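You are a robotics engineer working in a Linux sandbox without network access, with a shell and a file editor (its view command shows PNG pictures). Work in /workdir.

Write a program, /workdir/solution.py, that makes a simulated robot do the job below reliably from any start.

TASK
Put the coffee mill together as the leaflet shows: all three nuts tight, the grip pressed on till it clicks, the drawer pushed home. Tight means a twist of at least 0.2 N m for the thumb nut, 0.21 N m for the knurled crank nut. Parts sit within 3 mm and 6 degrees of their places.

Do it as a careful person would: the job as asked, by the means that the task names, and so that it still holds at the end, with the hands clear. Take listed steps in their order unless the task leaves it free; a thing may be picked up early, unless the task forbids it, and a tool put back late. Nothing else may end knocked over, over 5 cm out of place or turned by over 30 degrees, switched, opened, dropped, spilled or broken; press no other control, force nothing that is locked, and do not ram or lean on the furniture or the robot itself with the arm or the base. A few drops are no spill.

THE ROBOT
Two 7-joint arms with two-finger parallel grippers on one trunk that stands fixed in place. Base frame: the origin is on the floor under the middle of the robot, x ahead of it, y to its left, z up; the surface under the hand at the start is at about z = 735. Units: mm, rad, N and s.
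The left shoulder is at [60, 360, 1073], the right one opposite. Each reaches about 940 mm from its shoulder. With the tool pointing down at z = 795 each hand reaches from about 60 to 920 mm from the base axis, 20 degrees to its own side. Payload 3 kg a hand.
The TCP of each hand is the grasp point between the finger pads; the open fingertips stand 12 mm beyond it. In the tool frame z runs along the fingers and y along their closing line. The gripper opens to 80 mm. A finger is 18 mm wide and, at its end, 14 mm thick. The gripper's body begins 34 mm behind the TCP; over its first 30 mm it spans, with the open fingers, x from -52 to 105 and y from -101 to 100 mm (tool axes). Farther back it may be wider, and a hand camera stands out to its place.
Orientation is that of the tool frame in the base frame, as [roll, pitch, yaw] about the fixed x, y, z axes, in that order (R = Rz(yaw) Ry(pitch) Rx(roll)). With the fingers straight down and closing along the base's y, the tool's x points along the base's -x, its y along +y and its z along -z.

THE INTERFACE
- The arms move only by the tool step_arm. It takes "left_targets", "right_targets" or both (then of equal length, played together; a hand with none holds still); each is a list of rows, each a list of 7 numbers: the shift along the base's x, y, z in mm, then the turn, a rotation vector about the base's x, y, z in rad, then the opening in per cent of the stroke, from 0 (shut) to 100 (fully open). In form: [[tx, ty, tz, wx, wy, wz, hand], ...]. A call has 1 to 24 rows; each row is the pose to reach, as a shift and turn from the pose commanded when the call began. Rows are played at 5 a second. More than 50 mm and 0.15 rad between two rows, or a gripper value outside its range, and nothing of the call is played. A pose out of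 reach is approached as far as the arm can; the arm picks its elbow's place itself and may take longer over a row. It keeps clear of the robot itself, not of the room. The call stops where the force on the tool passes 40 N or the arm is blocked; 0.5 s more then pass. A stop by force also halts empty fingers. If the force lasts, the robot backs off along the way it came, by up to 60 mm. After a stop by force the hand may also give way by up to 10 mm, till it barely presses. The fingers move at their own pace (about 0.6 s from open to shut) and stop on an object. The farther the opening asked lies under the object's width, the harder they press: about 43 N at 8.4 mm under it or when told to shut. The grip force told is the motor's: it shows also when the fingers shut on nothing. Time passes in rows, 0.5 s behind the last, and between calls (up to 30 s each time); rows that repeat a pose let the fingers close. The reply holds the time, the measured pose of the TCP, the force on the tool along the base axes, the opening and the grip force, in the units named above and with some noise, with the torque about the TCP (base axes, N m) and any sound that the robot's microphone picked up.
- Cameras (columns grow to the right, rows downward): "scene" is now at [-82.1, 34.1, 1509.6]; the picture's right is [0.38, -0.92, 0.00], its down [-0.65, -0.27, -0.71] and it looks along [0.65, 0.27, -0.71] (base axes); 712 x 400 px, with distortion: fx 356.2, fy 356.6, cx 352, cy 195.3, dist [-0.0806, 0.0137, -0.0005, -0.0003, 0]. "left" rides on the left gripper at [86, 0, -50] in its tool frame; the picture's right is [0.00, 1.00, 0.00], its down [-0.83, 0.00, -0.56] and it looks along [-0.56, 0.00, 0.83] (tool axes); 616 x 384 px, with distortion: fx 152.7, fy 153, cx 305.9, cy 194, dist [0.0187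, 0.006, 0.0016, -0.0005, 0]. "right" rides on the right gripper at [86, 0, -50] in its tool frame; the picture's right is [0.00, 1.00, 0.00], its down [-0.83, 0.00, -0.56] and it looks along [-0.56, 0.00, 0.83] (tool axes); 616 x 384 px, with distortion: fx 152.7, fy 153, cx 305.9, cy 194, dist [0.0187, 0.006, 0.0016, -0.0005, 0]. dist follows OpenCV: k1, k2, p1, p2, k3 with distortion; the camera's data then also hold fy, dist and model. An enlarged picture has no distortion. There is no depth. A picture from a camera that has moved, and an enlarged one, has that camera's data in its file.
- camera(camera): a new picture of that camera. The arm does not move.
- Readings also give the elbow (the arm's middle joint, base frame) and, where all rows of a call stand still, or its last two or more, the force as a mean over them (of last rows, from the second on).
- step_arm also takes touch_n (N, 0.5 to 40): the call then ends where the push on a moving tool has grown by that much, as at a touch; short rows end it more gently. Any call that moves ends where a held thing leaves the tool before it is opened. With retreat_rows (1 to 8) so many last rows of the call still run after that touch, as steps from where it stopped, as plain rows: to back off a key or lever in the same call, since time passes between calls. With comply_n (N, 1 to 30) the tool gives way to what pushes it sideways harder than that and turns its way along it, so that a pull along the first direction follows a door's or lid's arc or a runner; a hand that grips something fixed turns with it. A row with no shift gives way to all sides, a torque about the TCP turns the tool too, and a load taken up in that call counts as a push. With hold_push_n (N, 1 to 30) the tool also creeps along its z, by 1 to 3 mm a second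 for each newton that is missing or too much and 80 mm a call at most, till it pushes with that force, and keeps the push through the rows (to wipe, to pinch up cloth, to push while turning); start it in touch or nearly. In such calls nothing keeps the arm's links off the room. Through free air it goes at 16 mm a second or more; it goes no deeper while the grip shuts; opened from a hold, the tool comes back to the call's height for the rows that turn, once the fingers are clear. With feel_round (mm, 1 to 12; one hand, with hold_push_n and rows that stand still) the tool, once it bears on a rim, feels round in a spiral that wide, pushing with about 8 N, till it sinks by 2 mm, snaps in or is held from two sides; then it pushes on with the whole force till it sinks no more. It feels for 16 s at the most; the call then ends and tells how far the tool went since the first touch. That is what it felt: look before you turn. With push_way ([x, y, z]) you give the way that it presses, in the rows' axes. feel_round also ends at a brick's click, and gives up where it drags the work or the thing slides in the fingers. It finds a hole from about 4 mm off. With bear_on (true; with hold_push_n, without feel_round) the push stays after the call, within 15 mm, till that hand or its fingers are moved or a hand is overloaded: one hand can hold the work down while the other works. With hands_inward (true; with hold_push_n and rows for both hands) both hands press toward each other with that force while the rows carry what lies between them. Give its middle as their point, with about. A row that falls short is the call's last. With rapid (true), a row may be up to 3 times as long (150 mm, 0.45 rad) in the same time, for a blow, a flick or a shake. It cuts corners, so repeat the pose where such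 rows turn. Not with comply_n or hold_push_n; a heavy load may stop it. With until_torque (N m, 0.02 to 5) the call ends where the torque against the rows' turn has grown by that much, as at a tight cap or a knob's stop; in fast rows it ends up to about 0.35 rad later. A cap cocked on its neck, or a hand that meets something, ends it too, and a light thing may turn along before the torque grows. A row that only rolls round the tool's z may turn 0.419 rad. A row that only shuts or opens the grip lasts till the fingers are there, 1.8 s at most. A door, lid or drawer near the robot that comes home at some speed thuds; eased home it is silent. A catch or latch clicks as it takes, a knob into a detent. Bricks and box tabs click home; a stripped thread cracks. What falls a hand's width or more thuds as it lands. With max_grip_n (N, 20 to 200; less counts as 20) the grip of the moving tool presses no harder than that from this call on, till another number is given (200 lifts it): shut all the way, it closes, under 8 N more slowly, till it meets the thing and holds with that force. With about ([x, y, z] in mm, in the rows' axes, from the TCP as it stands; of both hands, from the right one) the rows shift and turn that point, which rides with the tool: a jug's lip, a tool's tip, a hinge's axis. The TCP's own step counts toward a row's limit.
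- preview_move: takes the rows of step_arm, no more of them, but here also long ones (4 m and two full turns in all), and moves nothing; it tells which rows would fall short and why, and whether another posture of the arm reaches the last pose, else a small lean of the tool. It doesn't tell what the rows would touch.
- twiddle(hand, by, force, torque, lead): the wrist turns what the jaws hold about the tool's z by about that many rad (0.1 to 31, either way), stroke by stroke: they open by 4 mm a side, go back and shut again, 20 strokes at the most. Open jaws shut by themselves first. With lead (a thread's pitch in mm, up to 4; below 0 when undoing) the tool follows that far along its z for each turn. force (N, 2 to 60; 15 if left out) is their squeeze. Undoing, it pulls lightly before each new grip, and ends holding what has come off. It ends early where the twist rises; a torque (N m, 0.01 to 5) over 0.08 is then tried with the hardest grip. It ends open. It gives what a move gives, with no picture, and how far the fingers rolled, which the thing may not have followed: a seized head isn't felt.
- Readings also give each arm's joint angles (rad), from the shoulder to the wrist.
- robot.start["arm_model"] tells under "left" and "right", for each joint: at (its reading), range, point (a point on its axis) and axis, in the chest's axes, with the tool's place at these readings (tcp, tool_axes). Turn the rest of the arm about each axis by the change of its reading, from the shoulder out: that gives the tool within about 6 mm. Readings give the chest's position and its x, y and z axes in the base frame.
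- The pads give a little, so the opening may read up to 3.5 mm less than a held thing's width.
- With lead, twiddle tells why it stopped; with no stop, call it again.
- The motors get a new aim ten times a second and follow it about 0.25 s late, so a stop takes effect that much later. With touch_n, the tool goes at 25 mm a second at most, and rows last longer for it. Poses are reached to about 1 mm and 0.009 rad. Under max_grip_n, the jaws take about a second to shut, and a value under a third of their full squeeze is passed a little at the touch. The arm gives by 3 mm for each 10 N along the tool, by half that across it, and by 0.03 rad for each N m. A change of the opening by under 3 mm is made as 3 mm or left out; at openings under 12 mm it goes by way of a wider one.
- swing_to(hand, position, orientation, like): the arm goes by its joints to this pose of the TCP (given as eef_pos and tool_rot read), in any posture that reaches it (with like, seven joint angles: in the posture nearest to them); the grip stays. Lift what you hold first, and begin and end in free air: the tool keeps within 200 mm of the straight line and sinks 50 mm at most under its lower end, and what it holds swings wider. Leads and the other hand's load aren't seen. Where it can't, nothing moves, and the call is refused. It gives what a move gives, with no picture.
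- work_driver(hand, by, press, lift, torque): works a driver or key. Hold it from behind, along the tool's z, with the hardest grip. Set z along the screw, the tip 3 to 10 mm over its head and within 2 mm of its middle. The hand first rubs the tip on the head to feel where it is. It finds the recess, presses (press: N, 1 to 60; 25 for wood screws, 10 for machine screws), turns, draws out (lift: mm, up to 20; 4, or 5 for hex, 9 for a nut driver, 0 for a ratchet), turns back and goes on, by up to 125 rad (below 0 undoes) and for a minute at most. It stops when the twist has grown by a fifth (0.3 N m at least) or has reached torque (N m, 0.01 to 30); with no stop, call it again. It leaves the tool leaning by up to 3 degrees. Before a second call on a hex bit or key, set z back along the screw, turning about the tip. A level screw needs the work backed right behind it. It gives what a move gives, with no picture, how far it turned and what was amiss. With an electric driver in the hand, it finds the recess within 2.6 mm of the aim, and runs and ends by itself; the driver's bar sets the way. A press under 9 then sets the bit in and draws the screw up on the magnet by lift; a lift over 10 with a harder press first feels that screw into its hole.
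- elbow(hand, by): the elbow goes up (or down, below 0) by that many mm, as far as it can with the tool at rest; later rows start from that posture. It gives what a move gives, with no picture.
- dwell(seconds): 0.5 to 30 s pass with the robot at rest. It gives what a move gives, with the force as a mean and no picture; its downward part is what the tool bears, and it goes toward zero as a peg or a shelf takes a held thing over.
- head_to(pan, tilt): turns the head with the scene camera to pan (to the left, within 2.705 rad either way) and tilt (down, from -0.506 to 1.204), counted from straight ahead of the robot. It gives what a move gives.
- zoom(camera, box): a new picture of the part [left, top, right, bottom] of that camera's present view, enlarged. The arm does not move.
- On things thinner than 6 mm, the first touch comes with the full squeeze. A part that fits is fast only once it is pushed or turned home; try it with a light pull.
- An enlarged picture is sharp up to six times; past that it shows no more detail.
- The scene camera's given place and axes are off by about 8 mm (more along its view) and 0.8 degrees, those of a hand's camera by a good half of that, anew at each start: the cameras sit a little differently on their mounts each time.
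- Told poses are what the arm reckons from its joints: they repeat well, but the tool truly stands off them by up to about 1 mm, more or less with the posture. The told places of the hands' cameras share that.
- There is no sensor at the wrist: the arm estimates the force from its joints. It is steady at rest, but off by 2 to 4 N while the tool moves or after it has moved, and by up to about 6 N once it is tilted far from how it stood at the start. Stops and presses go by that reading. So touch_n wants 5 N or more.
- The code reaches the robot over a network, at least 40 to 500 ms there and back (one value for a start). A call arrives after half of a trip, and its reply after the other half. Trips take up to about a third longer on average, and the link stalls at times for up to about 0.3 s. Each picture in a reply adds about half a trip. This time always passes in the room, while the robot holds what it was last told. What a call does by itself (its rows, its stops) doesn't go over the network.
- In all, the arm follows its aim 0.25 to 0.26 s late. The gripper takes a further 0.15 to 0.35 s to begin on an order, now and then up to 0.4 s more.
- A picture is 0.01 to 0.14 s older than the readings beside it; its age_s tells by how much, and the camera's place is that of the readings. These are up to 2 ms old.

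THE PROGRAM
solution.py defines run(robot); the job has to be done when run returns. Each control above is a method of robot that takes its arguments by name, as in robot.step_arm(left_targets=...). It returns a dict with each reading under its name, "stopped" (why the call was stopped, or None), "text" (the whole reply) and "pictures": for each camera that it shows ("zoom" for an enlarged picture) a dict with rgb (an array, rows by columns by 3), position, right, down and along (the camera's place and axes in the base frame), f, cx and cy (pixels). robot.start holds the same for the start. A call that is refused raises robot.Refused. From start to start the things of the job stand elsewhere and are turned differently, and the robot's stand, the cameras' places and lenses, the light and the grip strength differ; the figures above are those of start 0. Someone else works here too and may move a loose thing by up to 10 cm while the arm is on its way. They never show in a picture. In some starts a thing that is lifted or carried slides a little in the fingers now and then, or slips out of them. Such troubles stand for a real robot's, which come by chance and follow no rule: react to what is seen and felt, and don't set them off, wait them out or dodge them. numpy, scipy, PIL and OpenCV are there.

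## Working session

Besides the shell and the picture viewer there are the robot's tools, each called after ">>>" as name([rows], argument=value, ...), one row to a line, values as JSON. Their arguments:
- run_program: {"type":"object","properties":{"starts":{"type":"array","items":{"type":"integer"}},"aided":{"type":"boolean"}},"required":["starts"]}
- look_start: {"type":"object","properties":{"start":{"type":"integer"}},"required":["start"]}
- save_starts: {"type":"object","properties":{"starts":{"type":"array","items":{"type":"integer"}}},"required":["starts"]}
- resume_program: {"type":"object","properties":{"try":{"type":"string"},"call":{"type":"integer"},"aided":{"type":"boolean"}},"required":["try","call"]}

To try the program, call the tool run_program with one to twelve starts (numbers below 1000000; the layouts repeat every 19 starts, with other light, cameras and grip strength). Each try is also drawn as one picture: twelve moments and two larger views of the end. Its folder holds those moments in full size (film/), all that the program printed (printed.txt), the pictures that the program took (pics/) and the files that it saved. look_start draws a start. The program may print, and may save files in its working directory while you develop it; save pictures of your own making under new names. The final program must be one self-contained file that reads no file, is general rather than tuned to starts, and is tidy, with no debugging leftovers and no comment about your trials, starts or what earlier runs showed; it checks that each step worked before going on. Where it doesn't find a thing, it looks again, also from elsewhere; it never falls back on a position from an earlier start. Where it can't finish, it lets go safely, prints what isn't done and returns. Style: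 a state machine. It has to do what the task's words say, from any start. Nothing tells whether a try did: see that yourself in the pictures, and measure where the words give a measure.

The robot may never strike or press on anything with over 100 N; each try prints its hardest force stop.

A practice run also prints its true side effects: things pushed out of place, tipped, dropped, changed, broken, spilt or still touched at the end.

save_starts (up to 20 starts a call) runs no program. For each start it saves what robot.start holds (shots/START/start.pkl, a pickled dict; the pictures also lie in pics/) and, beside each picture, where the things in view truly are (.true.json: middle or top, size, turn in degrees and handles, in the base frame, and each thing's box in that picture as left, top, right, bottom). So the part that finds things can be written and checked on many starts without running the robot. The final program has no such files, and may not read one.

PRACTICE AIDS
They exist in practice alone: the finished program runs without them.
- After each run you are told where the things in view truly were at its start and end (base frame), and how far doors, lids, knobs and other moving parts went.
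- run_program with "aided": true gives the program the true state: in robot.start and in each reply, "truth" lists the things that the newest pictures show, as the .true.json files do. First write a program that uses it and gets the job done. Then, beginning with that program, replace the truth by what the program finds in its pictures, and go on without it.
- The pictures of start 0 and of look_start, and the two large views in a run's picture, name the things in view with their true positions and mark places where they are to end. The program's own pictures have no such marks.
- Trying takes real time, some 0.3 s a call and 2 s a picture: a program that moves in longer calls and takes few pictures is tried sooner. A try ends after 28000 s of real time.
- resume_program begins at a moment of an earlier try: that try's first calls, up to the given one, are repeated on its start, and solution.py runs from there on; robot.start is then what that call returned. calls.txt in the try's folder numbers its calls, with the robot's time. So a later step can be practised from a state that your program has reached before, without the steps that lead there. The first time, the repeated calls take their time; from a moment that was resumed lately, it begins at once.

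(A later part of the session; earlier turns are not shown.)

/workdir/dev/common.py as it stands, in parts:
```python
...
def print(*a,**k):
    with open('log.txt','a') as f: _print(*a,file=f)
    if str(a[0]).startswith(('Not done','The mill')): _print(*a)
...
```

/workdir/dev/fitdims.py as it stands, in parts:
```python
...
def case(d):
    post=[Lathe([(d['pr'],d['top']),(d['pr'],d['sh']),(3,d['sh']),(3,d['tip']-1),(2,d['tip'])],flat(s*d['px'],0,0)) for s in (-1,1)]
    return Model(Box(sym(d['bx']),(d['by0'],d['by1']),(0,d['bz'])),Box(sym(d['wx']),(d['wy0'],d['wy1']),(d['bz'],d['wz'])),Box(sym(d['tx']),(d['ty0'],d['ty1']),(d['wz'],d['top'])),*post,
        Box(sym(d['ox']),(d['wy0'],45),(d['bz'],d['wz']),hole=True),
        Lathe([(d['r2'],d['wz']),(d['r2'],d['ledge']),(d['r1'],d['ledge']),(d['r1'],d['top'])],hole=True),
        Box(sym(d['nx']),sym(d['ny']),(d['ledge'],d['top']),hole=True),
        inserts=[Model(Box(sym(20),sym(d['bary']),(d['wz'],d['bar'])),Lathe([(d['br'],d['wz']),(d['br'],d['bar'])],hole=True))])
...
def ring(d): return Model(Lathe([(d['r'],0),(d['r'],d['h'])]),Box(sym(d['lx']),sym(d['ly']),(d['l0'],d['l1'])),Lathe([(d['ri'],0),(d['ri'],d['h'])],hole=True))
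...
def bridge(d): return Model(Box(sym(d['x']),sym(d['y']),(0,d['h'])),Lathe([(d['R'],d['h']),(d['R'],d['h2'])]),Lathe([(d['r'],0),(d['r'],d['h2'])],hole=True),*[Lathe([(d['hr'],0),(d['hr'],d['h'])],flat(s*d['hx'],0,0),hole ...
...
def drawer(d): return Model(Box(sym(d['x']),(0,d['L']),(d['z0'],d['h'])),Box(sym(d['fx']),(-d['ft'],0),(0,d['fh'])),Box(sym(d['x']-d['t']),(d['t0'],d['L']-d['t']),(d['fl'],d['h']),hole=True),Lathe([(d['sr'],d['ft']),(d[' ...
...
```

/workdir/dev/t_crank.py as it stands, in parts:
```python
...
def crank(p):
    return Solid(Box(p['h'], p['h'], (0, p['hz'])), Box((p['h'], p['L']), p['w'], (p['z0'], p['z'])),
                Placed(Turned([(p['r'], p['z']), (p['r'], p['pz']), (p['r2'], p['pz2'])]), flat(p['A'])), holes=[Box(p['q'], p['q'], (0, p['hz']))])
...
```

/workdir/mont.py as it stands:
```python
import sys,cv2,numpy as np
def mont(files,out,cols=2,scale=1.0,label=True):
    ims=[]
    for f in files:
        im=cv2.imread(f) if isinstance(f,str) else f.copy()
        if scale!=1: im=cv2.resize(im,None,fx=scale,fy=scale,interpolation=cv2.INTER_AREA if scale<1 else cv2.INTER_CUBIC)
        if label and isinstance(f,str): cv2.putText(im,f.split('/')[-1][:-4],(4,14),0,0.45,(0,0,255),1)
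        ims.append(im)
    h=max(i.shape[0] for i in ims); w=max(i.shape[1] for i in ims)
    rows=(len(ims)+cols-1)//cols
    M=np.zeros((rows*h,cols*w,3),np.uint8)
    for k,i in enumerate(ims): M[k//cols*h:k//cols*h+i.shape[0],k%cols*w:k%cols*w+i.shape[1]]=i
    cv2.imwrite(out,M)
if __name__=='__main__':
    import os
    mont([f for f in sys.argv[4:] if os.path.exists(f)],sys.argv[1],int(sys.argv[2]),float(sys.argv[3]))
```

>>> run_program(starts=[48,49,50,51,52,53,54,55,56,57,58,59])

```text
start 48: the program ran to its end; ended at 2744 s after 898 calls; force stops 0; side effects: none; picture: runs/048_start48/film.png
truly, at the start (base frame, mm): coffee mill case middle [698.0, 341.0, 808.0], turned -167.0 degrees; ring burr middle [555.0, 325.0, 748.0], turned 19.0 degrees; burr spindle middle [761.0, 544.0, 804.0], turned -115.0 degrees; brass mill hopper middle [691.0, 667.0, 757.0], turned 69.0 degrees; bearing bridge middle [544.0, 493.0, 740.0], turned 61.0 degrees; mill crank middle [576.0, -12.0, 748.0], turned -86.0 degrees; wooden mill drawer middle [734.0, 178.0, 754.0], turned 66.0 degrees; thumb nut middle [598.0, 153.0, 742.0], turned 16.0 degrees; thumb nut middle [802.0, 38.0, 742.0], turned -73.0 degrees; knurled crank nut middle [544.0, 75.0, 745.0], turned 7.0 degrees; crank grip middle [610.0, 222.0, 752.0], turned -43.0 degrees; table up button middle [445.0, -60.0, 692.0], slid to -0.0 (shut 0.0, open 2.0); table down button middle [445.0, -103.0, 692.0], slid to -0.0 (shut 0.0, open 2.0)
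truly, at the end (base frame, mm): coffee mill case middle [696.0, 341.0, 808.0], turned -167.0 degrees; ring burr middle [696.0, 341.0, 814.0], turned 13.0 degrees; burr spindle middle [697.0, 342.0, 852.0], turned -175.0 degrees; brass mill hopper middle [696.0, 341.0, 837.0], turned 174.0 degrees; bearing bridge middle [697.0, 342.0, 866.0], turned -167.0 degrees; mill crank middle [658.0, 332.0, 904.0], turned -166.0 degrees; wooden mill drawer middle [691.0, 362.0, 766.0], turned -167.0 degrees; thumb nut middle [755.0, 355.0, 878.0], turned 97.0 degrees; thumb nut middle [638.0, 327.0, 878.0], turned -174.0 degrees; knurled crank nut middle [696.0, 341.0, 913.0], turned -81.0 degrees; crank grip middle [617.0, 321.0, 917.0], turned -179.0 degrees
truly, parts that move: table up button slides from 0 (shut) to 2 (open) mm: -0 at the start, -0 to -0 on the way, -0 at the end; table down button slides from 0 (shut) to 2 (open) mm: -0 at the start, -0 to -0 on the way, -0 at the end; sit-stand table top slides from 0 (shut) to 400 (open) mm: -0 at the start, -0 to -0 on the way, -0 at the end
fetch: the spindle has left the fingers
fetch: the left arm did not arrive (stopped in row 3 (left hand): the held thing left the tool; the commanded pose is now the measured one)
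fit: the left arm did not arrive (stopped in row 6 (left hand): the held thing left the tool; the commanded pose is now the measured one)
fetch: the drawer is not where it was
The mill is put together.

start 49: the program ran to its end; ended at 1558 s after 646 calls; force stops 0; side effects: none; picture: runs/048_start49/film.png
truly, at the start (base frame, mm): coffee mill case middle [524.0, 401.0, 808.0], turned 176.0 degrees; ring burr middle [561.0, 647.0, 748.0], turned -58.0 degrees; burr spindle middle [581.0, 528.0, 804.0], turned -93.0 degrees; brass mill hopper middle [730.0, 454.0, 757.0], turned -11.0 degrees; bearing bridge middle [460.0, 674.0, 740.0], turned -83.0 degrees; mill crank middle [629.0, 287.0, 748.0], turned 3.0 degrees; wooden mill drawer middle [726.0, -96.0, 754.0], turned 35.0 degrees; thumb nut middle [638.0, 184.0, 742.0], turned -81.0 degrees; thumb nut middle [456.0, 142.0, 742.0], turned 102.0 degrees; knurled crank nut middle [693.0, 148.0, 745.0], turned -164.0 degrees; crank grip middle [696.0, 340.0, 752.0], turned 69.0 degrees; table up button middle [395.0, -60.0, 692.0], slid to -0.0 (shut 0.0, open 2.0); table down button middle [395.0, -103.0, 692.0], slid to -0.0 (shut 0.0, open 2.0); spindle block middle [581.0, 528.0, 742.0], turned -93.0 degrees
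truly, at the end (base frame, mm): coffee mill case middle [525.0, 400.0, 808.0], turned 177.0 degrees; ring burr middle [524.0, 400.0, 814.0], turned -3.0 degrees; burr spindle middle [524.0, 400.0, 852.0], turned -105.0 degrees; brass mill hopper middle [523.0, 401.0, 837.0], turned -54.0 degrees; bearing bridge middle [524.0, 400.0, 866.0], turned -3.0 degrees; mill crank middle [483.0, 404.0, 904.0], turned 175.0 degrees; wooden mill drawer middle [527.0, 422.0, 766.0], turned 177.0 degrees; thumb nut middle [584.0, 397.0, 878.0], turned -80.0 degrees; thumb nut middle [465.0, 404.0, 878.0], turned 131.0 degrees; knurled crank nut middle [522.0, 400.0, 913.0], turned 72.0 degrees; crank grip middle [440.0, 407.0, 916.0], turned 98.0 degrees
truly, parts that move: table up button slides from 0 (shut) to 2 (open) mm: -0 at the start, -0 to -0 on the way, -0 at the end; table down button slides from 0 (shut) to 2 (open) mm: -0 at the start, -0 to -0 on the way, -0 at the end; sit-stand table top slides from 0 (shut) to 400 (open) mm: -0 at the start, -0 to -0 on the way, -0 at the end
fetch: the ring is not where it was
The mill is put together.

start 50: the program ran to its end; ended at 1358 s after 545 calls; force stops 0; side effects: none; picture: runs/048_start50/film.png
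truly, at the start (base frame, mm): coffee mill case middle [642.0, 372.0, 808.0], turned -39.0 degrees; ring burr middle [466.0, 427.0, 748.0], turned 26.0 degrees; burr spindle middle [565.0, 532.0, 804.0], turned -90.0 degrees; brass mill hopper middle [683.0, 698.0, 757.0], turned 73.0 degrees; bearing bridge middle [493.0, 704.0, 740.0], turned 134.0 degrees; mill crank middle [503.0, 116.0, 748.0], turned 149.0 degrees; wooden mill drawer middle [721.0, 132.0, 754.0], turned 106.0 degrees; thumb nut middle [500.0, 9.0, 742.0], turned 15.0 degrees; thumb nut middle [483.0, -81.0, 742.0], turned 148.0 degrees; knurled crank nut middle [565.0, 207.0, 745.0], turned -123.0 degrees; crank grip middle [593.0, 86.0, 752.0], turned -61.0 degrees; table up button middle [395.0, -60.0, 692.0], slid to -0.0 (shut 0.0, open 2.0); table down button middle [395.0, -103.0, 692.0], slid to -0.0 (shut 0.0, open 2.0); spindle block middle [565.0, 532.0, 742.0], turned -90.0 degrees
truly, at the end (base frame, mm): coffee mill case middle [640.0, 371.0, 808.0], turned -39.0 degrees; ring burr middle [640.0, 371.0, 814.0], turned -39.0 degrees; burr spindle middle [640.0, 371.0, 852.0], turned -140.0 degrees; brass mill hopper middle [639.0, 371.0, 837.0], turned -10.0 degrees; bearing bridge middle [640.0, 371.0, 866.0], turned 141.0 degrees; mill crank middle [671.0, 345.0, 904.0], turned -40.0 degrees; wooden mill drawer middle [626.0, 355.0, 766.0], turned -39.0 degrees; thumb nut middle [594.0, 409.0, 878.0], turned 86.0 degrees; thumb nut middle [687.0, 333.0, 878.0], turned 158.0 degrees; knurled crank nut middle [641.0, 370.0, 913.0], turned 98.0 degrees; crank grip middle [704.0, 317.0, 916.0], turned -40.0 degrees
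truly, parts that move: table up button slides from 0 (shut) to 2 (open) mm: -0 at the start, -0 to -0 on the way, -0 at the end; table down button slides from 0 (shut) to 2 (open) mm: -0 at the start, -0 to -0 on the way, -0 at the end; sit-stand table top slides from 0 (shut) to 400 (open) mm: -0 at the start, -0 to -0 on the way, -0 at the end
The mill is put together.

start 51: the program ran to its end; ended at 1290 s after 573 calls; force stops 0; side effects: none; picture: runs/048_start51/film.png
truly, at the start (base frame, mm): coffee mill case middle [618.0, 496.0, 808.0], turned -87.0 degrees; ring burr middle [494.0, 522.0, 748.0], turned -89.0 degrees; burr spindle middle [595.0, 732.0, 804.0], turned -88.0 degrees; brass mill hopper middle [479.0, 829.0, 757.0], turned 2.0 degrees; bearing bridge middle [482.0, 693.0, 740.0], turned 91.0 degrees; mill crank middle [643.0, 343.0, 748.0], turned 60.0 degrees; wooden mill drawer middle [591.0, 118.0, 754.0], turned -166.0 degrees; thumb nut middle [580.0, 635.0, 742.0], turned 73.0 degrees; thumb nut middle [396.0, 50.0, 742.0], turned 7.0 degrees; knurled crank nut middle [472.0, 282.0, 745.0], turned -27.0 degrees; crank grip middle [426.0, 455.0, 752.0], turned 43.0 degrees; table up button middle [345.0, 90.0, 692.0], slid to -0.0 (shut 0.0, open 2.0); table down button middle [345.0, 47.0, 692.0], slid to -0.0 (shut 0.0, open 2.0); spindle block middle [595.0, 732.0, 742.0], turned -88.0 degrees; sit-stand table top middle [696.0, 495.0, 688.0], slid to -0.0 (shut 0.0, open 400.0)
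truly, at the end (base frame, mm): coffee mill case middle [598.0, 483.0, 808.0], turned -91.0 degrees; ring burr middle [598.0, 484.0, 814.0], turned -91.0 degrees; burr spindle middle [597.0, 484.0, 852.0], turned -99.0 degrees; brass mill hopper middle [598.0, 485.0, 837.0], turned -91.0 degrees; bearing bridge middle [598.0, 484.0, 866.0], turned 90.0 degrees; mill crank middle [597.0, 444.0, 904.0], turned -90.0 degrees; wooden mill drawer middle [576.0, 483.0, 766.0], turned -91.0 degrees; thumb nut middle [599.0, 543.0, 878.0], turned 109.0 degrees; thumb nut middle [597.0, 423.0, 878.0], turned 40.0 degrees; knurled crank nut middle [597.0, 483.0, 913.0], turned -142.0 degrees; crank grip middle [597.0, 401.0, 917.0], turned 29.0 degrees
truly, parts that move: table up button slides from 0 (shut) to 2 (open) mm: -0 at the start, -0 to -0 on the way, -0 at the end; table down button slides from 0 (shut) to 2 (open) mm: -0 at the start, -0 to -0 on the way, -0 at the end; sit-stand table top slides from 0 (shut) to 400 (open) mm: -0 at the start, -0 to -0 on the way, -0 at the end
The mill is put together.

start 52: the program ran to its end; ended at 1600 s after 592 calls; force stops 0; side effects: none; picture: runs/048_start52/film.png
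truly, at the start (base frame, mm): coffee mill case middle [615.0, 409.0, 808.0], turned -2.0 degrees; ring burr middle [499.0, 634.0, 748.0], turned -20.0 degrees; burr spindle middle [637.0, 546.0, 804.0], turned -86.0 degrees; brass mill hopper middle [633.0, 706.0, 757.0], turned -125.0 degrees; bearing bridge middle [458.0, 813.0, 740.0], turned 143.0 degrees; mill crank middle [533.0, 267.0, 748.0], turned -136.0 degrees; wooden mill drawer middle [523.0, -43.0, 754.0], turned -77.0 degrees; thumb nut middle [732.0, 339.0, 742.0], turned -42.0 degrees; thumb nut middle [711.0, 257.0, 742.0], turned -38.0 degrees; knurled crank nut middle [466.0, 98.0, 745.0], turned 119.0 degrees; crank grip middle [640.0, 240.0, 752.0], turned 3.0 degrees; table up button middle [345.0, -10.0, 692.0], slid to -0.0 (shut 0.0, open 2.0); table down button middle [345.0, -53.0, 692.0], slid to -0.0 (shut 0.0, open 2.0); spindle block middle [637.0, 546.0, 742.0], turned -86.0 degrees
truly, at the end (base frame, mm): coffee mill case middle [616.0, 408.0, 808.0], turned -2.0 degrees; ring burr middle [615.0, 409.0, 814.0], turned -2.0 degrees; burr spindle middle [616.0, 407.0, 852.0], turned -102.0 degrees; brass mill hopper middle [615.0, 410.0, 837.0], turned 171.0 degrees; bearing bridge middle [615.0, 408.0, 866.0], turned 178.0 degrees; mill crank middle [656.0, 406.0, 904.0], turned -2.0 degrees; wooden mill drawer middle [614.0, 386.0, 766.0], turned -2.0 degrees; thumb nut middle [556.0, 410.0, 878.0], turned -60.0 degrees; thumb nut middle [675.0, 406.0, 878.0], turned -66.0 degrees; knurled crank nut middle [617.0, 407.0, 913.0], turned 1.0 degrees; crank grip middle [699.0, 405.0, 916.0], turned 0.0 degrees
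truly, parts that move: table up button slides from 0 (shut) to 2 (open) mm: -0 at the start, -0 to -0 on the way, -0 at the end; table down button slides from 0 (shut) to 2 (open) mm: -0 at the start, -0 to -0 on the way, -0 at the end; sit-stand table top slides from 0 (shut) to 400 (open) mm: -0 at the start, -0 to -0 on the way, -0 at the end
The mill is put together.

start 53: the program ran to its end; ended at 1694 s after 649 calls; force stops 0; side effects: none; picture: runs/048_start53/film.png
truly, at the start (base frame, mm): coffee mill case middle [668.0, 395.0, 808.0], turned -177.0 degrees; ring burr middle [679.0, 266.0, 748.0], turned 179.0 degrees; burr spindle middle [578.0, 525.0, 804.0], turned -100.0 degrees; brass mill hopper middle [501.0, 712.0, 757.0], turned 153.0 degrees; bearing bridge middle [492.0, 462.0, 740.0], turned 98.0 degrees; mill crank middle [632.0, 30.0, 748.0], turned -121.0 degrees; wooden mill drawer middle [495.0, 148.0, 754.0], turned -12.0 degrees; thumb nut middle [709.0, 206.0, 742.0], turned -49.0 degrees; thumb nut middle [482.0, 290.0, 742.0], turned 22.0 degrees; knurled crank nut middle [821.0, -23.0, 745.0], turned 74.0 degrees; crank grip middle [660.0, -82.0, 752.0], turned 55.0 degrees; spindle block middle [578.0, 525.0, 742.0], turned -100.0 degrees; table up button middle [395.0, -60.0, 692.0], slid to -0.0 (shut 0.0, open 2.0); table down button middle [395.0, -103.0, 692.0], slid to -0.0 (shut 0.0, open 2.0)
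truly, at the end (base frame, mm): coffee mill case middle [667.0, 394.0, 808.0], turned -176.0 degrees; ring burr middle [667.0, 394.0, 814.0], turned 4.0 degrees; burr spindle middle [667.0, 394.0, 852.0], turned -95.0 degrees; brass mill hopper middle [667.0, 393.0, 837.0], turned 144.0 degrees; bearing bridge middle [667.0, 394.0, 866.0], turned -177.0 degrees; mill crank middle [626.0, 391.0, 904.0], turned -175.0 degrees; wooden mill drawer middle [666.0, 416.0, 766.0], turned -176.0 degrees; thumb nut middle [608.0, 390.0, 878.0], turned -42.0 degrees; thumb nut middle [727.0, 398.0, 878.0], turned 29.0 degrees; knurled crank nut middle [666.0, 394.0, 913.0], turned -41.0 degrees; crank grip middle [584.0, 388.0, 916.0], turned 96.0 degrees
truly, parts that move: table up button slides from 0 (shut) to 2 (open) mm: -0 at the start, -0 to -0 on the way, -0 at the end; table down button slides from 0 (shut) to 2 (open) mm: -0 at the start, -0 to -0 on the way, -0 at the end; sit-stand table top slides from 0 (shut) to 400 (open) mm: -0 at the start, -0 to -0 on the way, -0 at the end
fetch: the bridge is not where it was
The mill is put together.

start 54: the program ran to its end; ended at 1487 s after 677 calls; force stops 0; side effects: none; picture: runs/048_start54/film.png
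truly, at the start (base frame, mm): coffee mill case middle [675.0, 484.0, 808.0], turned -88.0 degrees; ring burr middle [509.0, 727.0, 748.0], turned 104.0 degrees; burr spindle middle [613.0, 642.0, 804.0], turned -99.0 degrees; brass mill hopper middle [565.0, 825.0, 757.0], turned -95.0 degrees; bearing bridge middle [508.0, 499.0, 740.0], turned -41.0 degrees; mill crank middle [489.0, 188.0, 748.0], turned -111.0 degrees; wooden mill drawer middle [613.0, 190.0, 754.0], turned -102.0 degrees; thumb nut middle [532.0, 334.0, 742.0], turned 90.0 degrees; thumb nut middle [642.0, 324.0, 742.0], turned 178.0 degrees; knurled crank nut middle [809.0, 420.0, 745.0], turned 96.0 degrees; crank grip middle [583.0, -28.0, 752.0], turned -14.0 degrees; table up button middle [395.0, 40.0, 692.0], slid to -0.0 (shut 0.0, open 2.0); table down button middle [395.0, -3.0, 692.0], slid to -0.0 (shut 0.0, open 2.0); spindle block middle [613.0, 642.0, 742.0], turned -99.0 degrees
truly, at the end (base frame, mm): coffee mill case middle [648.0, 449.0, 808.0], turned -89.0 degrees; ring burr middle [648.0, 449.0, 814.0], turned 91.0 degrees; burr spindle middle [648.0, 448.0, 852.0], turned -100.0 degrees; brass mill hopper middle [648.0, 450.0, 837.0], turned 117.0 degrees; bearing bridge middle [648.0, 449.0, 866.0], turned -90.0 degrees; mill crank middle [648.0, 408.0, 904.0], turned -89.0 degrees; wooden mill drawer middle [626.0, 448.0, 766.0], turned -89.0 degrees; thumb nut middle [647.0, 509.0, 878.0], turned 111.0 degrees; thumb nut middle [649.0, 389.0, 878.0], turned 32.0 degrees; knurled crank nut middle [648.0, 448.0, 913.0], turned -40.0 degrees; crank grip middle [649.0, 366.0, 916.0], turned 17.0 degrees
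truly, parts that move: table up button slides from 0 (shut) to 2 (open) mm: -0 at the start, -0 to -0 on the way, -0 at the end; table down button slides from 0 (shut) to 2 (open) mm: -0 at the start, -0 to -0 on the way, -0 at the end; sit-stand table top slides from 0 (shut) to 400 (open) mm: -0 at the start, -0 to -0 on the way, -0 at the end
fit: the left arm did not arrive (stopped in row 8 (left hand): the held thing left the tool; the commanded pose is now the measured one)
fit: the left arm did not arrive (stopped in row 6 (left hand): the held thing left the tool; the commanded pose is now the measured one)
The mill is put together.

start 55: the program ran to its end; ended at 1493 s after 603 calls; force stops 0; side effects: none; picture: runs/048_start55/film.png
truly, at the start (base frame, mm): coffee mill case middle [666.0, -118.0, 808.0], turned -16.0 degrees; ring burr middle [514.0, -172.0, 748.0], turned -110.0 degrees; burr spindle middle [715.0, -340.0, 804.0], turned -55.0 degrees; brass mill hopper middle [570.0, -474.0, 757.0], turned -72.0 degrees; bearing bridge middle [538.0, 18.0, 740.0], turned -179.0 degrees; mill crank middle [742.0, -488.0, 748.0], turned -94.0 degrees; wooden mill drawer middle [820.0, -593.0, 754.0], turned 174.0 degrees; thumb nut middle [611.0, -782.0, 742.0], turned -98.0 degrees; thumb nut middle [613.0, -385.0, 742.0], turned -44.0 degrees; knurled crank nut middle [491.0, -612.0, 745.0], turned 81.0 degrees; crank grip middle [565.0, -648.0, 752.0], turned -158.0 degrees; spindle block middle [715.0, -340.0, 742.0], turned -55.0 degrees; sit-stand table top middle [746.0, -455.0, 688.0], slid to -0.0 (shut 0.0, open 400.0)
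truly, at the end (base frame, mm): coffee mill case middle [665.0, -118.0, 808.0], turned -15.0 degrees; ring burr middle [664.0, -118.0, 814.0], turned -15.0 degrees; burr spindle middle [665.0, -118.0, 852.0], turned -24.0 degrees; brass mill hopper middle [663.0, -120.0, 837.0], turned -15.0 degrees; bearing bridge middle [664.0, -119.0, 866.0], turned 165.0 degrees; mill crank middle [704.0, -128.0, 904.0], turned -14.0 degrees; wooden mill drawer middle [659.0, -140.0, 766.0], turned -15.0 degrees; thumb nut middle [607.0, -103.0, 878.0], turned -79.0 degrees; thumb nut middle [722.0, -134.0, 878.0], turned -57.0 degrees; knurled crank nut middle [666.0, -119.0, 913.0], turned 15.0 degrees; crank grip middle [745.0, -139.0, 916.0], turned -112.0 degrees
truly, parts that move: sit-stand table top slides from 0 (shut) to 400 (open) mm: -0 at the start, -0 to -0 on the way, -0 at the end; table up button slides from 0 (shut) to 2 (open) mm: -0 at the start, -0 to -0 on the way, -0 at the end; table down button slides from 0 (shut) to 2 (open) mm: -0 at the start, -0 to -0 on the way, -0 at the end
The mill is put together.

start 56: the program ran to its end; ended at 1397 s after 584 calls; force stops 0; side effects: none; picture: runs/048_start56/film.png
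truly, at the start (base frame, mm): coffee mill case middle [756.0, 196.0, 808.0], turned -25.0 degrees; ring burr middle [764.0, 384.0, 748.0], turned -11.0 degrees; burr spindle middle [549.0, 479.0, 804.0], turned -112.0 degrees; brass mill hopper middle [660.0, 611.0, 757.0], turned -71.0 degrees; bearing bridge middle [520.0, 614.0, 740.0], turned 96.0 degrees; mill crank middle [710.0, 2.0, 748.0], turned -40.0 degrees; wooden mill drawer middle [507.0, 276.0, 754.0], turned -152.0 degrees; thumb nut middle [445.0, 101.0, 742.0], turned 123.0 degrees; thumb nut middle [622.0, 267.0, 742.0], turned -63.0 degrees; knurled crank nut middle [532.0, 1.0, 745.0], turned 168.0 degrees; crank grip middle [518.0, -95.0, 752.0], turned -21.0 degrees; spindle block middle [549.0, 479.0, 742.0], turned -112.0 degrees; sit-stand table top middle [746.0, 345.0, 688.0], slid to -0.0 (shut 0.0, open 400.0); table up button middle [395.0, -60.0, 692.0], slid to -0.0 (shut 0.0, open 2.0)
truly, at the end (base frame, mm): coffee mill case middle [755.0, 194.0, 808.0], turned -26.0 degrees; ring burr middle [755.0, 194.0, 814.0], turned -26.0 degrees; burr spindle middle [755.0, 194.0, 852.0], turned -130.0 degrees; brass mill hopper middle [754.0, 193.0, 837.0], turned -77.0 degrees; bearing bridge middle [755.0, 194.0, 866.0], turned 154.0 degrees; mill crank middle [792.0, 176.0, 904.0], turned -26.0 degrees; wooden mill drawer middle [745.0, 174.0, 766.0], turned -26.0 degrees; thumb nut middle [701.0, 221.0, 878.0], turned 127.0 degrees; thumb nut middle [809.0, 168.0, 878.0], turned -102.0 degrees; knurled crank nut middle [756.0, 194.0, 913.0], turned 172.0 degrees; crank grip middle [830.0, 157.0, 916.0], turned 8.0 degrees
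truly, parts that move: sit-stand table top slides from 0 (shut) to 400 (open) mm: -0 at the start, -0 to -0 on the way, -0 at the end; table up button slides from 0 (shut) to 2 (open) mm: -0 at the start, -0 to -0 on the way, -0 at the end; table down button slides from 0 (shut) to 2 (open) mm: -0 at the start, -0 to -0 on the way, -0 at the end
fetch: the left arm did not arrive (stopped in row 3 (left hand): the held thing left the tool; the commanded pose is now the measured one)
fetch: the thumb is not where it was
The mill is put together.

start 57: the program ran to its end; ended at 1315 s after 600 calls; force stops 0; side effects: none; picture: runs/048_start57/film.png
truly, at the start (base frame, mm): coffee mill case middle [547.0, 468.0, 808.0], turned 179.0 degrees; ring burr middle [541.0, 595.0, 748.0], turned 174.0 degrees; burr spindle middle [636.0, 631.0, 804.0], turned -102.0 degrees; brass mill hopper middle [619.0, 771.0, 757.0], turned 122.0 degrees; bearing bridge middle [416.0, 692.0, 740.0], turned -78.0 degrees; mill crank middle [684.0, 20.0, 748.0], turned -81.0 degrees; wooden mill drawer middle [700.0, 383.0, 754.0], turned -179.0 degrees; thumb nut middle [536.0, 314.0, 742.0], turned 99.0 degrees; thumb nut middle [506.0, 114.0, 742.0], turned -45.0 degrees; knurled crank nut middle [610.0, 280.0, 745.0], turned -130.0 degrees; crank grip middle [571.0, 121.0, 752.0], turned 9.0 degrees; spindle block middle [636.0, 631.0, 742.0], turned -102.0 degrees; table up button middle [345.0, 40.0, 692.0], slid to -0.0 (shut 0.0, open 2.0); table down button middle [345.0, -3.0, 692.0], slid to -0.0 (shut 0.0, open 2.0)
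truly, at the end (base frame, mm): coffee mill case middle [547.0, 466.0, 808.0], turned 179.0 degrees; ring burr middle [546.0, 467.0, 814.0], turned 179.0 degrees; burr spindle middle [546.0, 466.0, 852.0], turned -99.0 degrees; brass mill hopper middle [546.0, 466.0, 837.0], turned 45.0 degrees; bearing bridge middle [546.0, 467.0, 866.0], turned -1.0 degrees; mill crank middle [505.0, 466.0, 904.0], turned -179.0 degrees; wooden mill drawer middle [547.0, 488.0, 766.0], turned 179.0 degrees; thumb nut middle [607.0, 465.0, 878.0], turned -5.0 degrees; thumb nut middle [487.0, 468.0, 878.0], turned -43.0 degrees; knurled crank nut middle [544.0, 466.0, 913.0], turned 143.0 degrees; crank grip middle [462.0, 465.0, 916.0], turned 53.0 degrees
truly, parts that move: table up button slides from 0 (shut) to 2 (open) mm: -0 at the start, -0 to -0 on the way, -0 at the end; table down button slides from 0 (shut) to 2 (open) mm: -0 at the start, -0 to -0 on the way, -0 at the end; sit-stand table top slides from 0 (shut) to 400 (open) mm: -0 at the start, -0 to -0 on the way, -0 at the end
The mill is put together.

start 58: the program ran to its end; ended at 1382 s after 551 calls; force stops 0; side effects: none; picture: runs/048_start58/film.png
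truly, at the start (base frame, mm): coffee mill case middle [788.0, 288.0, 808.0], turned -103.0 degrees; ring burr middle [669.0, 590.0, 748.0], turned -47.0 degrees; burr spindle middle [551.0, 479.0, 804.0], turned -87.0 degrees; brass mill hopper middle [588.0, 759.0, 757.0], turned -167.0 degrees; bearing bridge middle [473.0, 698.0, 740.0], turned 64.0 degrees; mill crank middle [544.0, 190.0, 748.0], turned 0.0 degrees; wooden mill drawer middle [561.0, 332.0, 754.0], turned -71.0 degrees; thumb nut middle [460.0, 69.0, 742.0], turned -16.0 degrees; thumb nut middle [469.0, -88.0, 742.0], turned 136.0 degrees; knurled crank nut middle [652.0, 36.0, 745.0], turned 165.0 degrees; crank grip middle [594.0, -65.0, 752.0], turned -109.0 degrees; table up button middle [395.0, -60.0, 692.0], slid to -0.0 (shut 0.0, open 2.0); spindle block middle [551.0, 479.0, 742.0], turned -87.0 degrees; table down button middle [395.0, -103.0, 692.0], slid to -0.0 (shut 0.0, open 2.0)
truly, at the end (base frame, mm): coffee mill case middle [788.0, 287.0, 808.0], turned -105.0 degrees; ring burr middle [788.0, 287.0, 814.0], turned -104.0 degrees; burr spindle middle [787.0, 286.0, 852.0], turned -115.0 degrees; brass mill hopper middle [788.0, 287.0, 837.0], turned -124.0 degrees; bearing bridge middle [788.0, 286.0, 866.0], turned -104.0 degrees; mill crank middle [777.0, 247.0, 904.0], turned -105.0 degrees; wooden mill drawer middle [767.0, 293.0, 766.0], turned -105.0 degrees; thumb nut middle [803.0, 345.0, 878.0], turned 19.0 degrees; thumb nut middle [773.0, 229.0, 878.0], turned 158.0 degrees; knurled crank nut middle [787.0, 285.0, 913.0], turned -15.0 degrees; crank grip middle [766.0, 206.0, 916.0], turned -78.0 degrees
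truly, parts that move: table up button slides from 0 (shut) to 2 (open) mm: -0 at the start, -0 to -0 on the way, -0 at the end; table down button slides from 0 (shut) to 2 (open) mm: -0 at the start, -0 to -0 on the way, -0 at the end; sit-stand table top slides from 0 (shut) to 400 (open) mm: -0 at the start, -0 to -0 on the way, -0 at the end
fetch: the hopper is not where it was
The mill is put together.

start 59: the program ran to its end; ended at 1350 s after 580 calls; force stops 0; side effects: none; picture: runs/048_start59/film.png
truly, at the start (base frame, mm): coffee mill case middle [626.0, 311.0, 808.0], turned -163.0 degrees; ring burr middle [459.0, 700.0, 748.0], turned 71.0 degrees; burr spindle middle [654.0, 555.0, 804.0], turned -89.0 degrees; brass mill hopper middle [611.0, 743.0, 757.0], turned 163.0 degrees; bearing bridge middle [479.0, 548.0, 740.0], turned 78.0 degrees; mill crank middle [637.0, -55.0, 748.0], turned -12.0 degrees; wooden mill drawer middle [436.0, 376.0, 754.0], turned 177.0 degrees; thumb nut middle [584.0, 64.0, 742.0], turned 51.0 degrees; thumb nut middle [718.0, 156.0, 742.0], turned -121.0 degrees; knurled crank nut middle [396.0, 183.0, 745.0], turned 21.0 degrees; crank grip middle [458.0, 85.0, 752.0], turned -107.0 degrees
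truly, at the end (base frame, mm): coffee mill case middle [626.0, 311.0, 808.0], turned -162.0 degrees; ring burr middle [626.0, 311.0, 814.0], turned 18.0 degrees; burr spindle middle [626.0, 311.0, 852.0], turned -81.0 degrees; brass mill hopper middle [627.0, 311.0, 837.0], turned 123.0 degrees; bearing bridge middle [626.0, 312.0, 866.0], turned -162.0 degrees; mill crank middle [588.0, 298.0, 904.0], turned -162.0 degrees; wooden mill drawer middle [619.0, 332.0, 766.0], turned -162.0 degrees; thumb nut middle [683.0, 329.0, 878.0], turned 88.0 degrees; thumb nut middle [568.0, 293.0, 878.0], turned -143.0 degrees; knurled crank nut middle [625.0, 311.0, 913.0], turned -119.0 degrees; crank grip middle [547.0, 285.0, 917.0], turned -88.0 degrees
truly, parts that move: table up button slides from 0 (shut) to 2 (open) mm: -0 at the start, -0 to -0 on the way, -0 at the end; table down button slides from 0 (shut) to 2 (open) mm: -0 at the start, -0 to -0 on the way, -0 at the end; sit-stand table top slides from 0 (shut) to 400 (open) mm: -0 at the start, -0 to -0 on the way, -0 at the end
The mill is put together.
```

```bash
cd /workdir && cmp solution.py final_v1.py && echo same; ls runs/048_start48 runs/048_start48/film; ls runs/048_start48/pics | wc -l; ls runs/048_start48/pics | tail -4; for s in $(seq 48 59); do echo "$s: $(tail -1 runs/048_start$s/calls.txt) twiddles $(grep -c twiddle runs/048_start$s/calls.txt)"; done
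```

```text
same
runs/048_start48:
calls.txt
film
film.png
pics
printed.txt
solution.py

runs/048_start48/film:
00_0s.png
01_66s.png
02_94s.png
03_228s.png
04_389s.png
05_597s.png
06_790s.png
07_1152s.png
08_1604s.png
09_2155s.png
10_2389s.png
11_2744s.png
576
947_zoom.json
947_zoom.png
948_zoom.json
948_zoom.png
48: 898 2744.2 s step_arm twiddles 6
49: 646 1557.9 s step_arm twiddles 6
50: 545 1357.5 s step_arm twiddles 6
51: 573 1290.2 s step_arm twiddles 6
52: 592 1599.7 s step_arm twiddles 6
53: 649 1693.7 s step_arm twiddles 6
54: 677 1487.0 s step_arm twiddles 6
55: 603 1492.5 s step_arm twiddles 6
56: 584 1397.2 s step_arm twiddles 6
57: 600 1315.3 s step_arm twiddles 6
58: 551 1381.6 s step_arm twiddles 6
59: 580 1349.4 s step_arm twiddles 5
```

View /workdir/runs/048_start48/film.png

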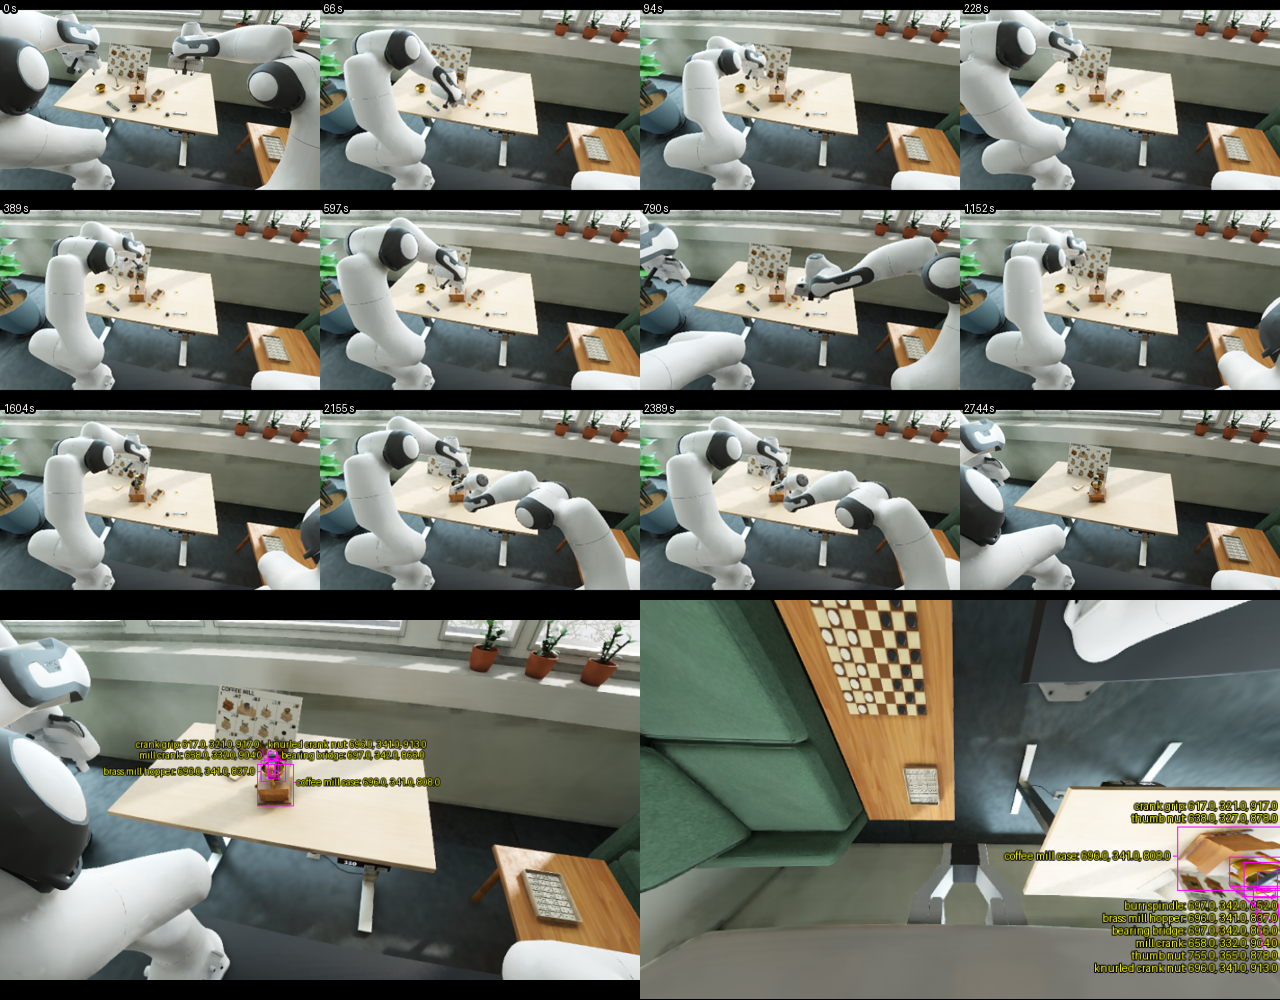

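```bash
cd /workdir && mkdir -p /tmp/ends && rm -f /tmp/ends/* && for s in $(seq 48 59); do f=$(ls runs/048_start$s/pics/*_zoom.png | sort -V | tail -1); cp $f /tmp/ends/s$s.png; f=$(ls runs/048_start$s/pics/*_zoom.png | sort -V | tail -3 | head -1); cp $f /tmp/ends/d$s.png; done; python3 mont.py /tmp/m.png 4 0.6 /tmp/ends/s*.png; python3 mont.py /tmp/m2.png 4 0.6 /tmp/ends/d*.png
cat > dev/t_end.py <<'E'
import numpy as np
# case(x,y,yaw) ring(x,y,yaw) spindle hopper bridge(x,y,yaw) crank(x,y,yaw) drawer(x,y,yaw) thumbA thumbB knurled grip
R={48:[(696,341,-167),(696,341,13),(697,342),(696,341),(697,342,-167),(658,332,-166),(691,362,-167),(755,355),(638,327),(696,341),(617,321)],
49:[(525,400,177),(524,400,-3),(524,400),(523,401),(524,400,-3),(483,404,175),(527,422,177),(584,397),(465,404),(522,400),(440,407)],
50:[(640,371,-39),(640,371,-39),(640,371),(639,371),(640,371,141),(671,345,-40),(626,355,-39),(594,409),(687,333),(641,370),(704,317)],
51:[(598,483,-91),(598,484,-91),(597,484),(598,485),(598,484,90),(597,444,-90),(576,483,-91),(599,543),(597,423),(597,483),(597,401)],
52:[(616,408,-2),(615,409,-2),(616,407),(615,410),(615,408,178),(656,406,-2),(614,386,-2),(556,410),(675,406),(617,407),(699,405)],
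53:[(667,394,-176),(667,394,4),(667,394),(667,393),(667,394,-177),(626,391,-175),(666,416,-176),(608,390),(727,398),(666,394),(584,388)],
54:[(648,449,-89),(648,449,91),(648,448),(648,450),(648,449,-90),(648,408,-89),(626,448,-89),(647,509),(649,389),(648,448),(649,366)],
55:[(665,-118,-15),(664,-118,-15),(665,-118),(663,-120),(664,-119,165),(704,-128,-14),(659,-140,-15),(607,-103),(722,-134),(666,-119),(745,-139)],
56:[(755,194,-26),(755,194,-26),(755,194),(754,193),(755,194,154),(792,176,-26),(745,174,-26),(701,221),(809,168),(756,194),(830,157)],
57:[(547,466,179),(546,467,179),(546,466),(546,466),(546,467,-1),(505,466,-179),(547,488,179),(607,465),(487,468),(544,466),(462,465)],
58:[(788,287,-105),(788,287,-104),(787,286),(788,287),(788,286,-104),(777,247,-105),(767,293,-105),(803,345),(773,229),(787,285),(766,206)],
59:[(626,311,-162),(626,311,18),(626,311),(627,311),(626,312,-162),(588,298,-162),(619,332,-162),(683,329),(568,293),(625,311),(547,285)]}
d=lambda a:np.array([np.cos(np.radians(a)),np.sin(np.radians(a))]); n=np.linalg.norm
print('start ring spin hopp brid drawer thumbs | on its carrier: crank knurl grip | from case: crank knurl grip | deg crank')
for s,(c,r,sp,h,b,cr,dr,t1,t2,k,g) in R.items():
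    C=np.array(c[:2],float); P=lambda p:np.array(p[:2],float); hub=P(cr)-39.7*d(cr[2])
    th=max(min(n(P(t)-C-e*60*d(c[2])) for e in(-1,1)) for t in(t1,t2))
    print(s,*[f'{v:4.1f}' for v in(n(P(r)-C),n(P(sp)-C),n(P(h)-C),n(P(b)-C),n(P(dr)-C-22.3*d(c[2]-90)),th)],'|',*[f'{v:4.1f}' for v in(n(hub-sp),n(P(k)-sp),n(P(g)-hub-81.7*d(cr[2])))],'|',*[f'{v:4.1f}' for v in(n(P(cr)-C-39.7*d(c[2])),n(P(k)-C),n(P(g)-C-81.7*d(c[2])))],'|',(cr[2]-c[2]+180)%360-180)
E
python3 dev/t_end.py
```

```text
start ring spin hopp brid drawer thumbs | on its carrier: crank knurl grip | from case: crank knurl grip | deg crank
48  0.0  1.4  0.0  1.4  0.7  0.7 |  0.6  1.4  0.9 |  0.7  0.0  1.7 | 1
49  1.0  1.0  2.2  1.0  0.9  0.9 |  1.5  2.0  1.3 |  3.0  3.0  4.4 | -2
50  0.0  0.0  1.0  0.0  1.3  0.7 |  0.8  1.4  1.3 |  1.0  1.4  2.6 | -1
51  1.0  1.4  2.0  1.0  0.5  0.0 |  0.3  1.0  1.0 |  0.8  1.0  0.5 | 1
52  1.4  1.0  2.2  1.0  1.3  1.0 |  0.5  1.0  1.1 |  0.7  1.4  1.4 | 0
53  0.0  0.0  1.0  0.0  0.6  0.9 |  1.5  1.0  0.7 |  1.4  1.0  1.5 | 1
54  0.0  1.0  1.0  0.0  0.7  0.0 |  0.8  0.0  0.3 |  1.5  1.0  1.4 | 0
55  1.0  0.0  2.8  1.4  0.5  1.1 |  0.6  1.4  0.9 |  0.7  1.4  1.1 | 1
56  0.0  0.0  1.4  0.0  0.2  0.7 |  1.4  1.0  0.6 |  1.4  1.0  2.0 | 0
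57  1.4  1.0  1.0  1.4  0.5  1.0 |  1.5  2.0  1.0 |  2.4  3.0  4.1 | 2
58  0.0  1.4  0.0  1.0  0.6  0.5 |  0.7  1.0  0.5 |  1.8  2.2  2.3 | 0
59  0.0  0.0  1.0  1.0  0.2  1.1 |  0.8  1.0  1.1 |  0.8  1.0  1.5 | 0
```

View /tmp/m.png

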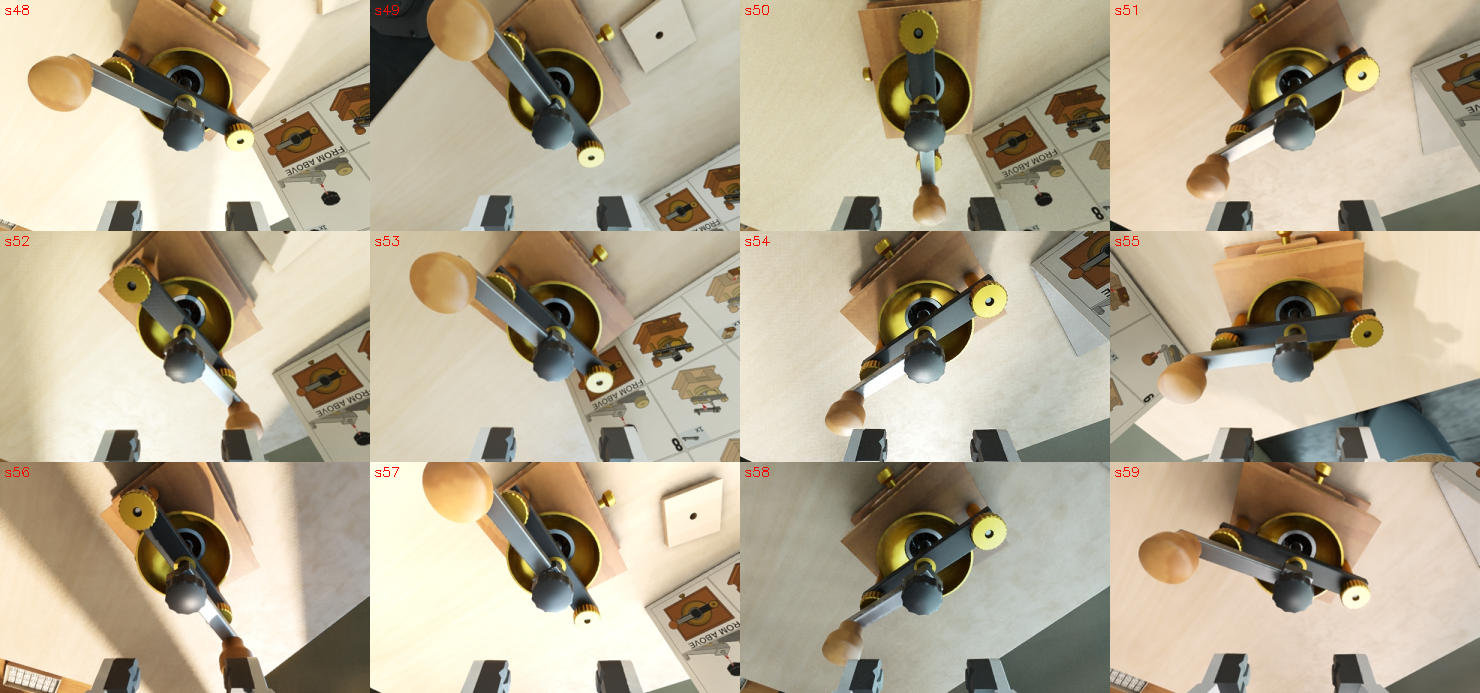

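View /tmp/m2.png

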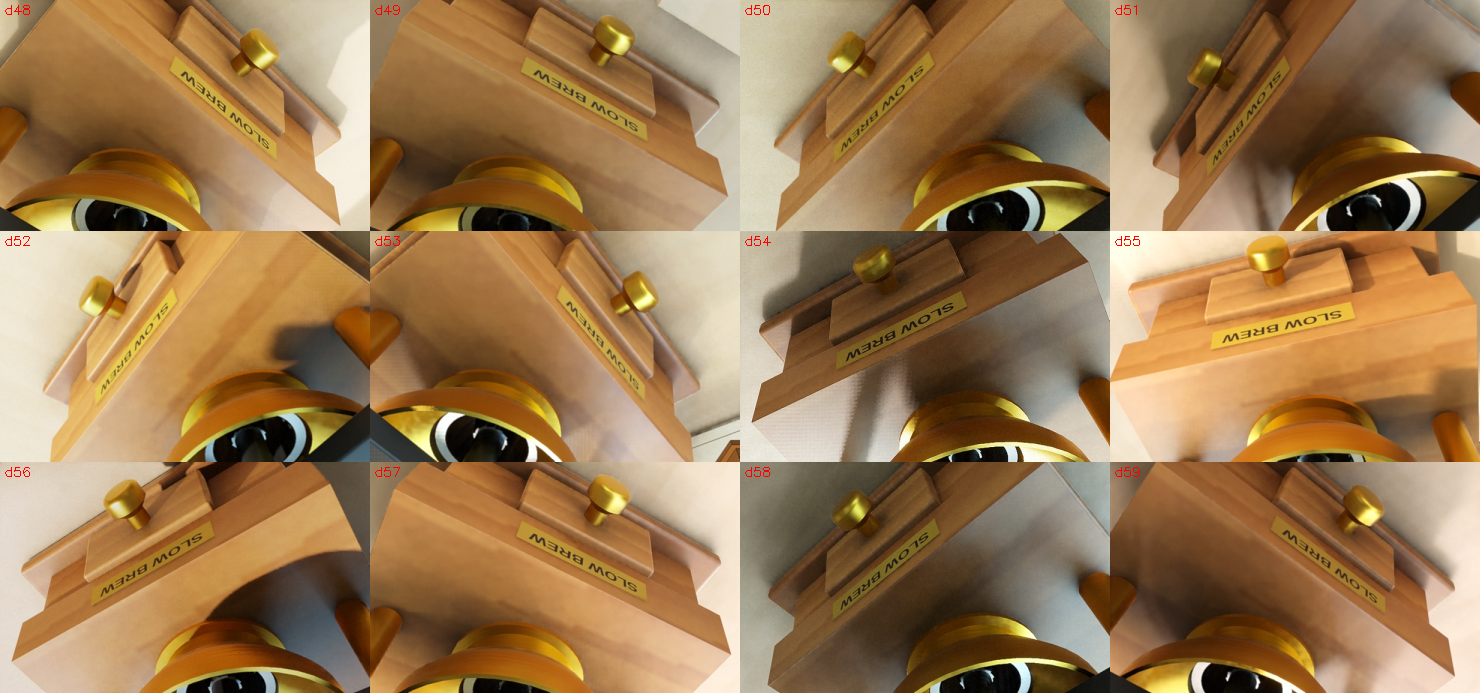

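>>> save_starts(starts=[57])

```text
shots/57: start.pkl, pics/000_scene.true.json, pics/000_right.true.json, pics/000_left.true.json
```

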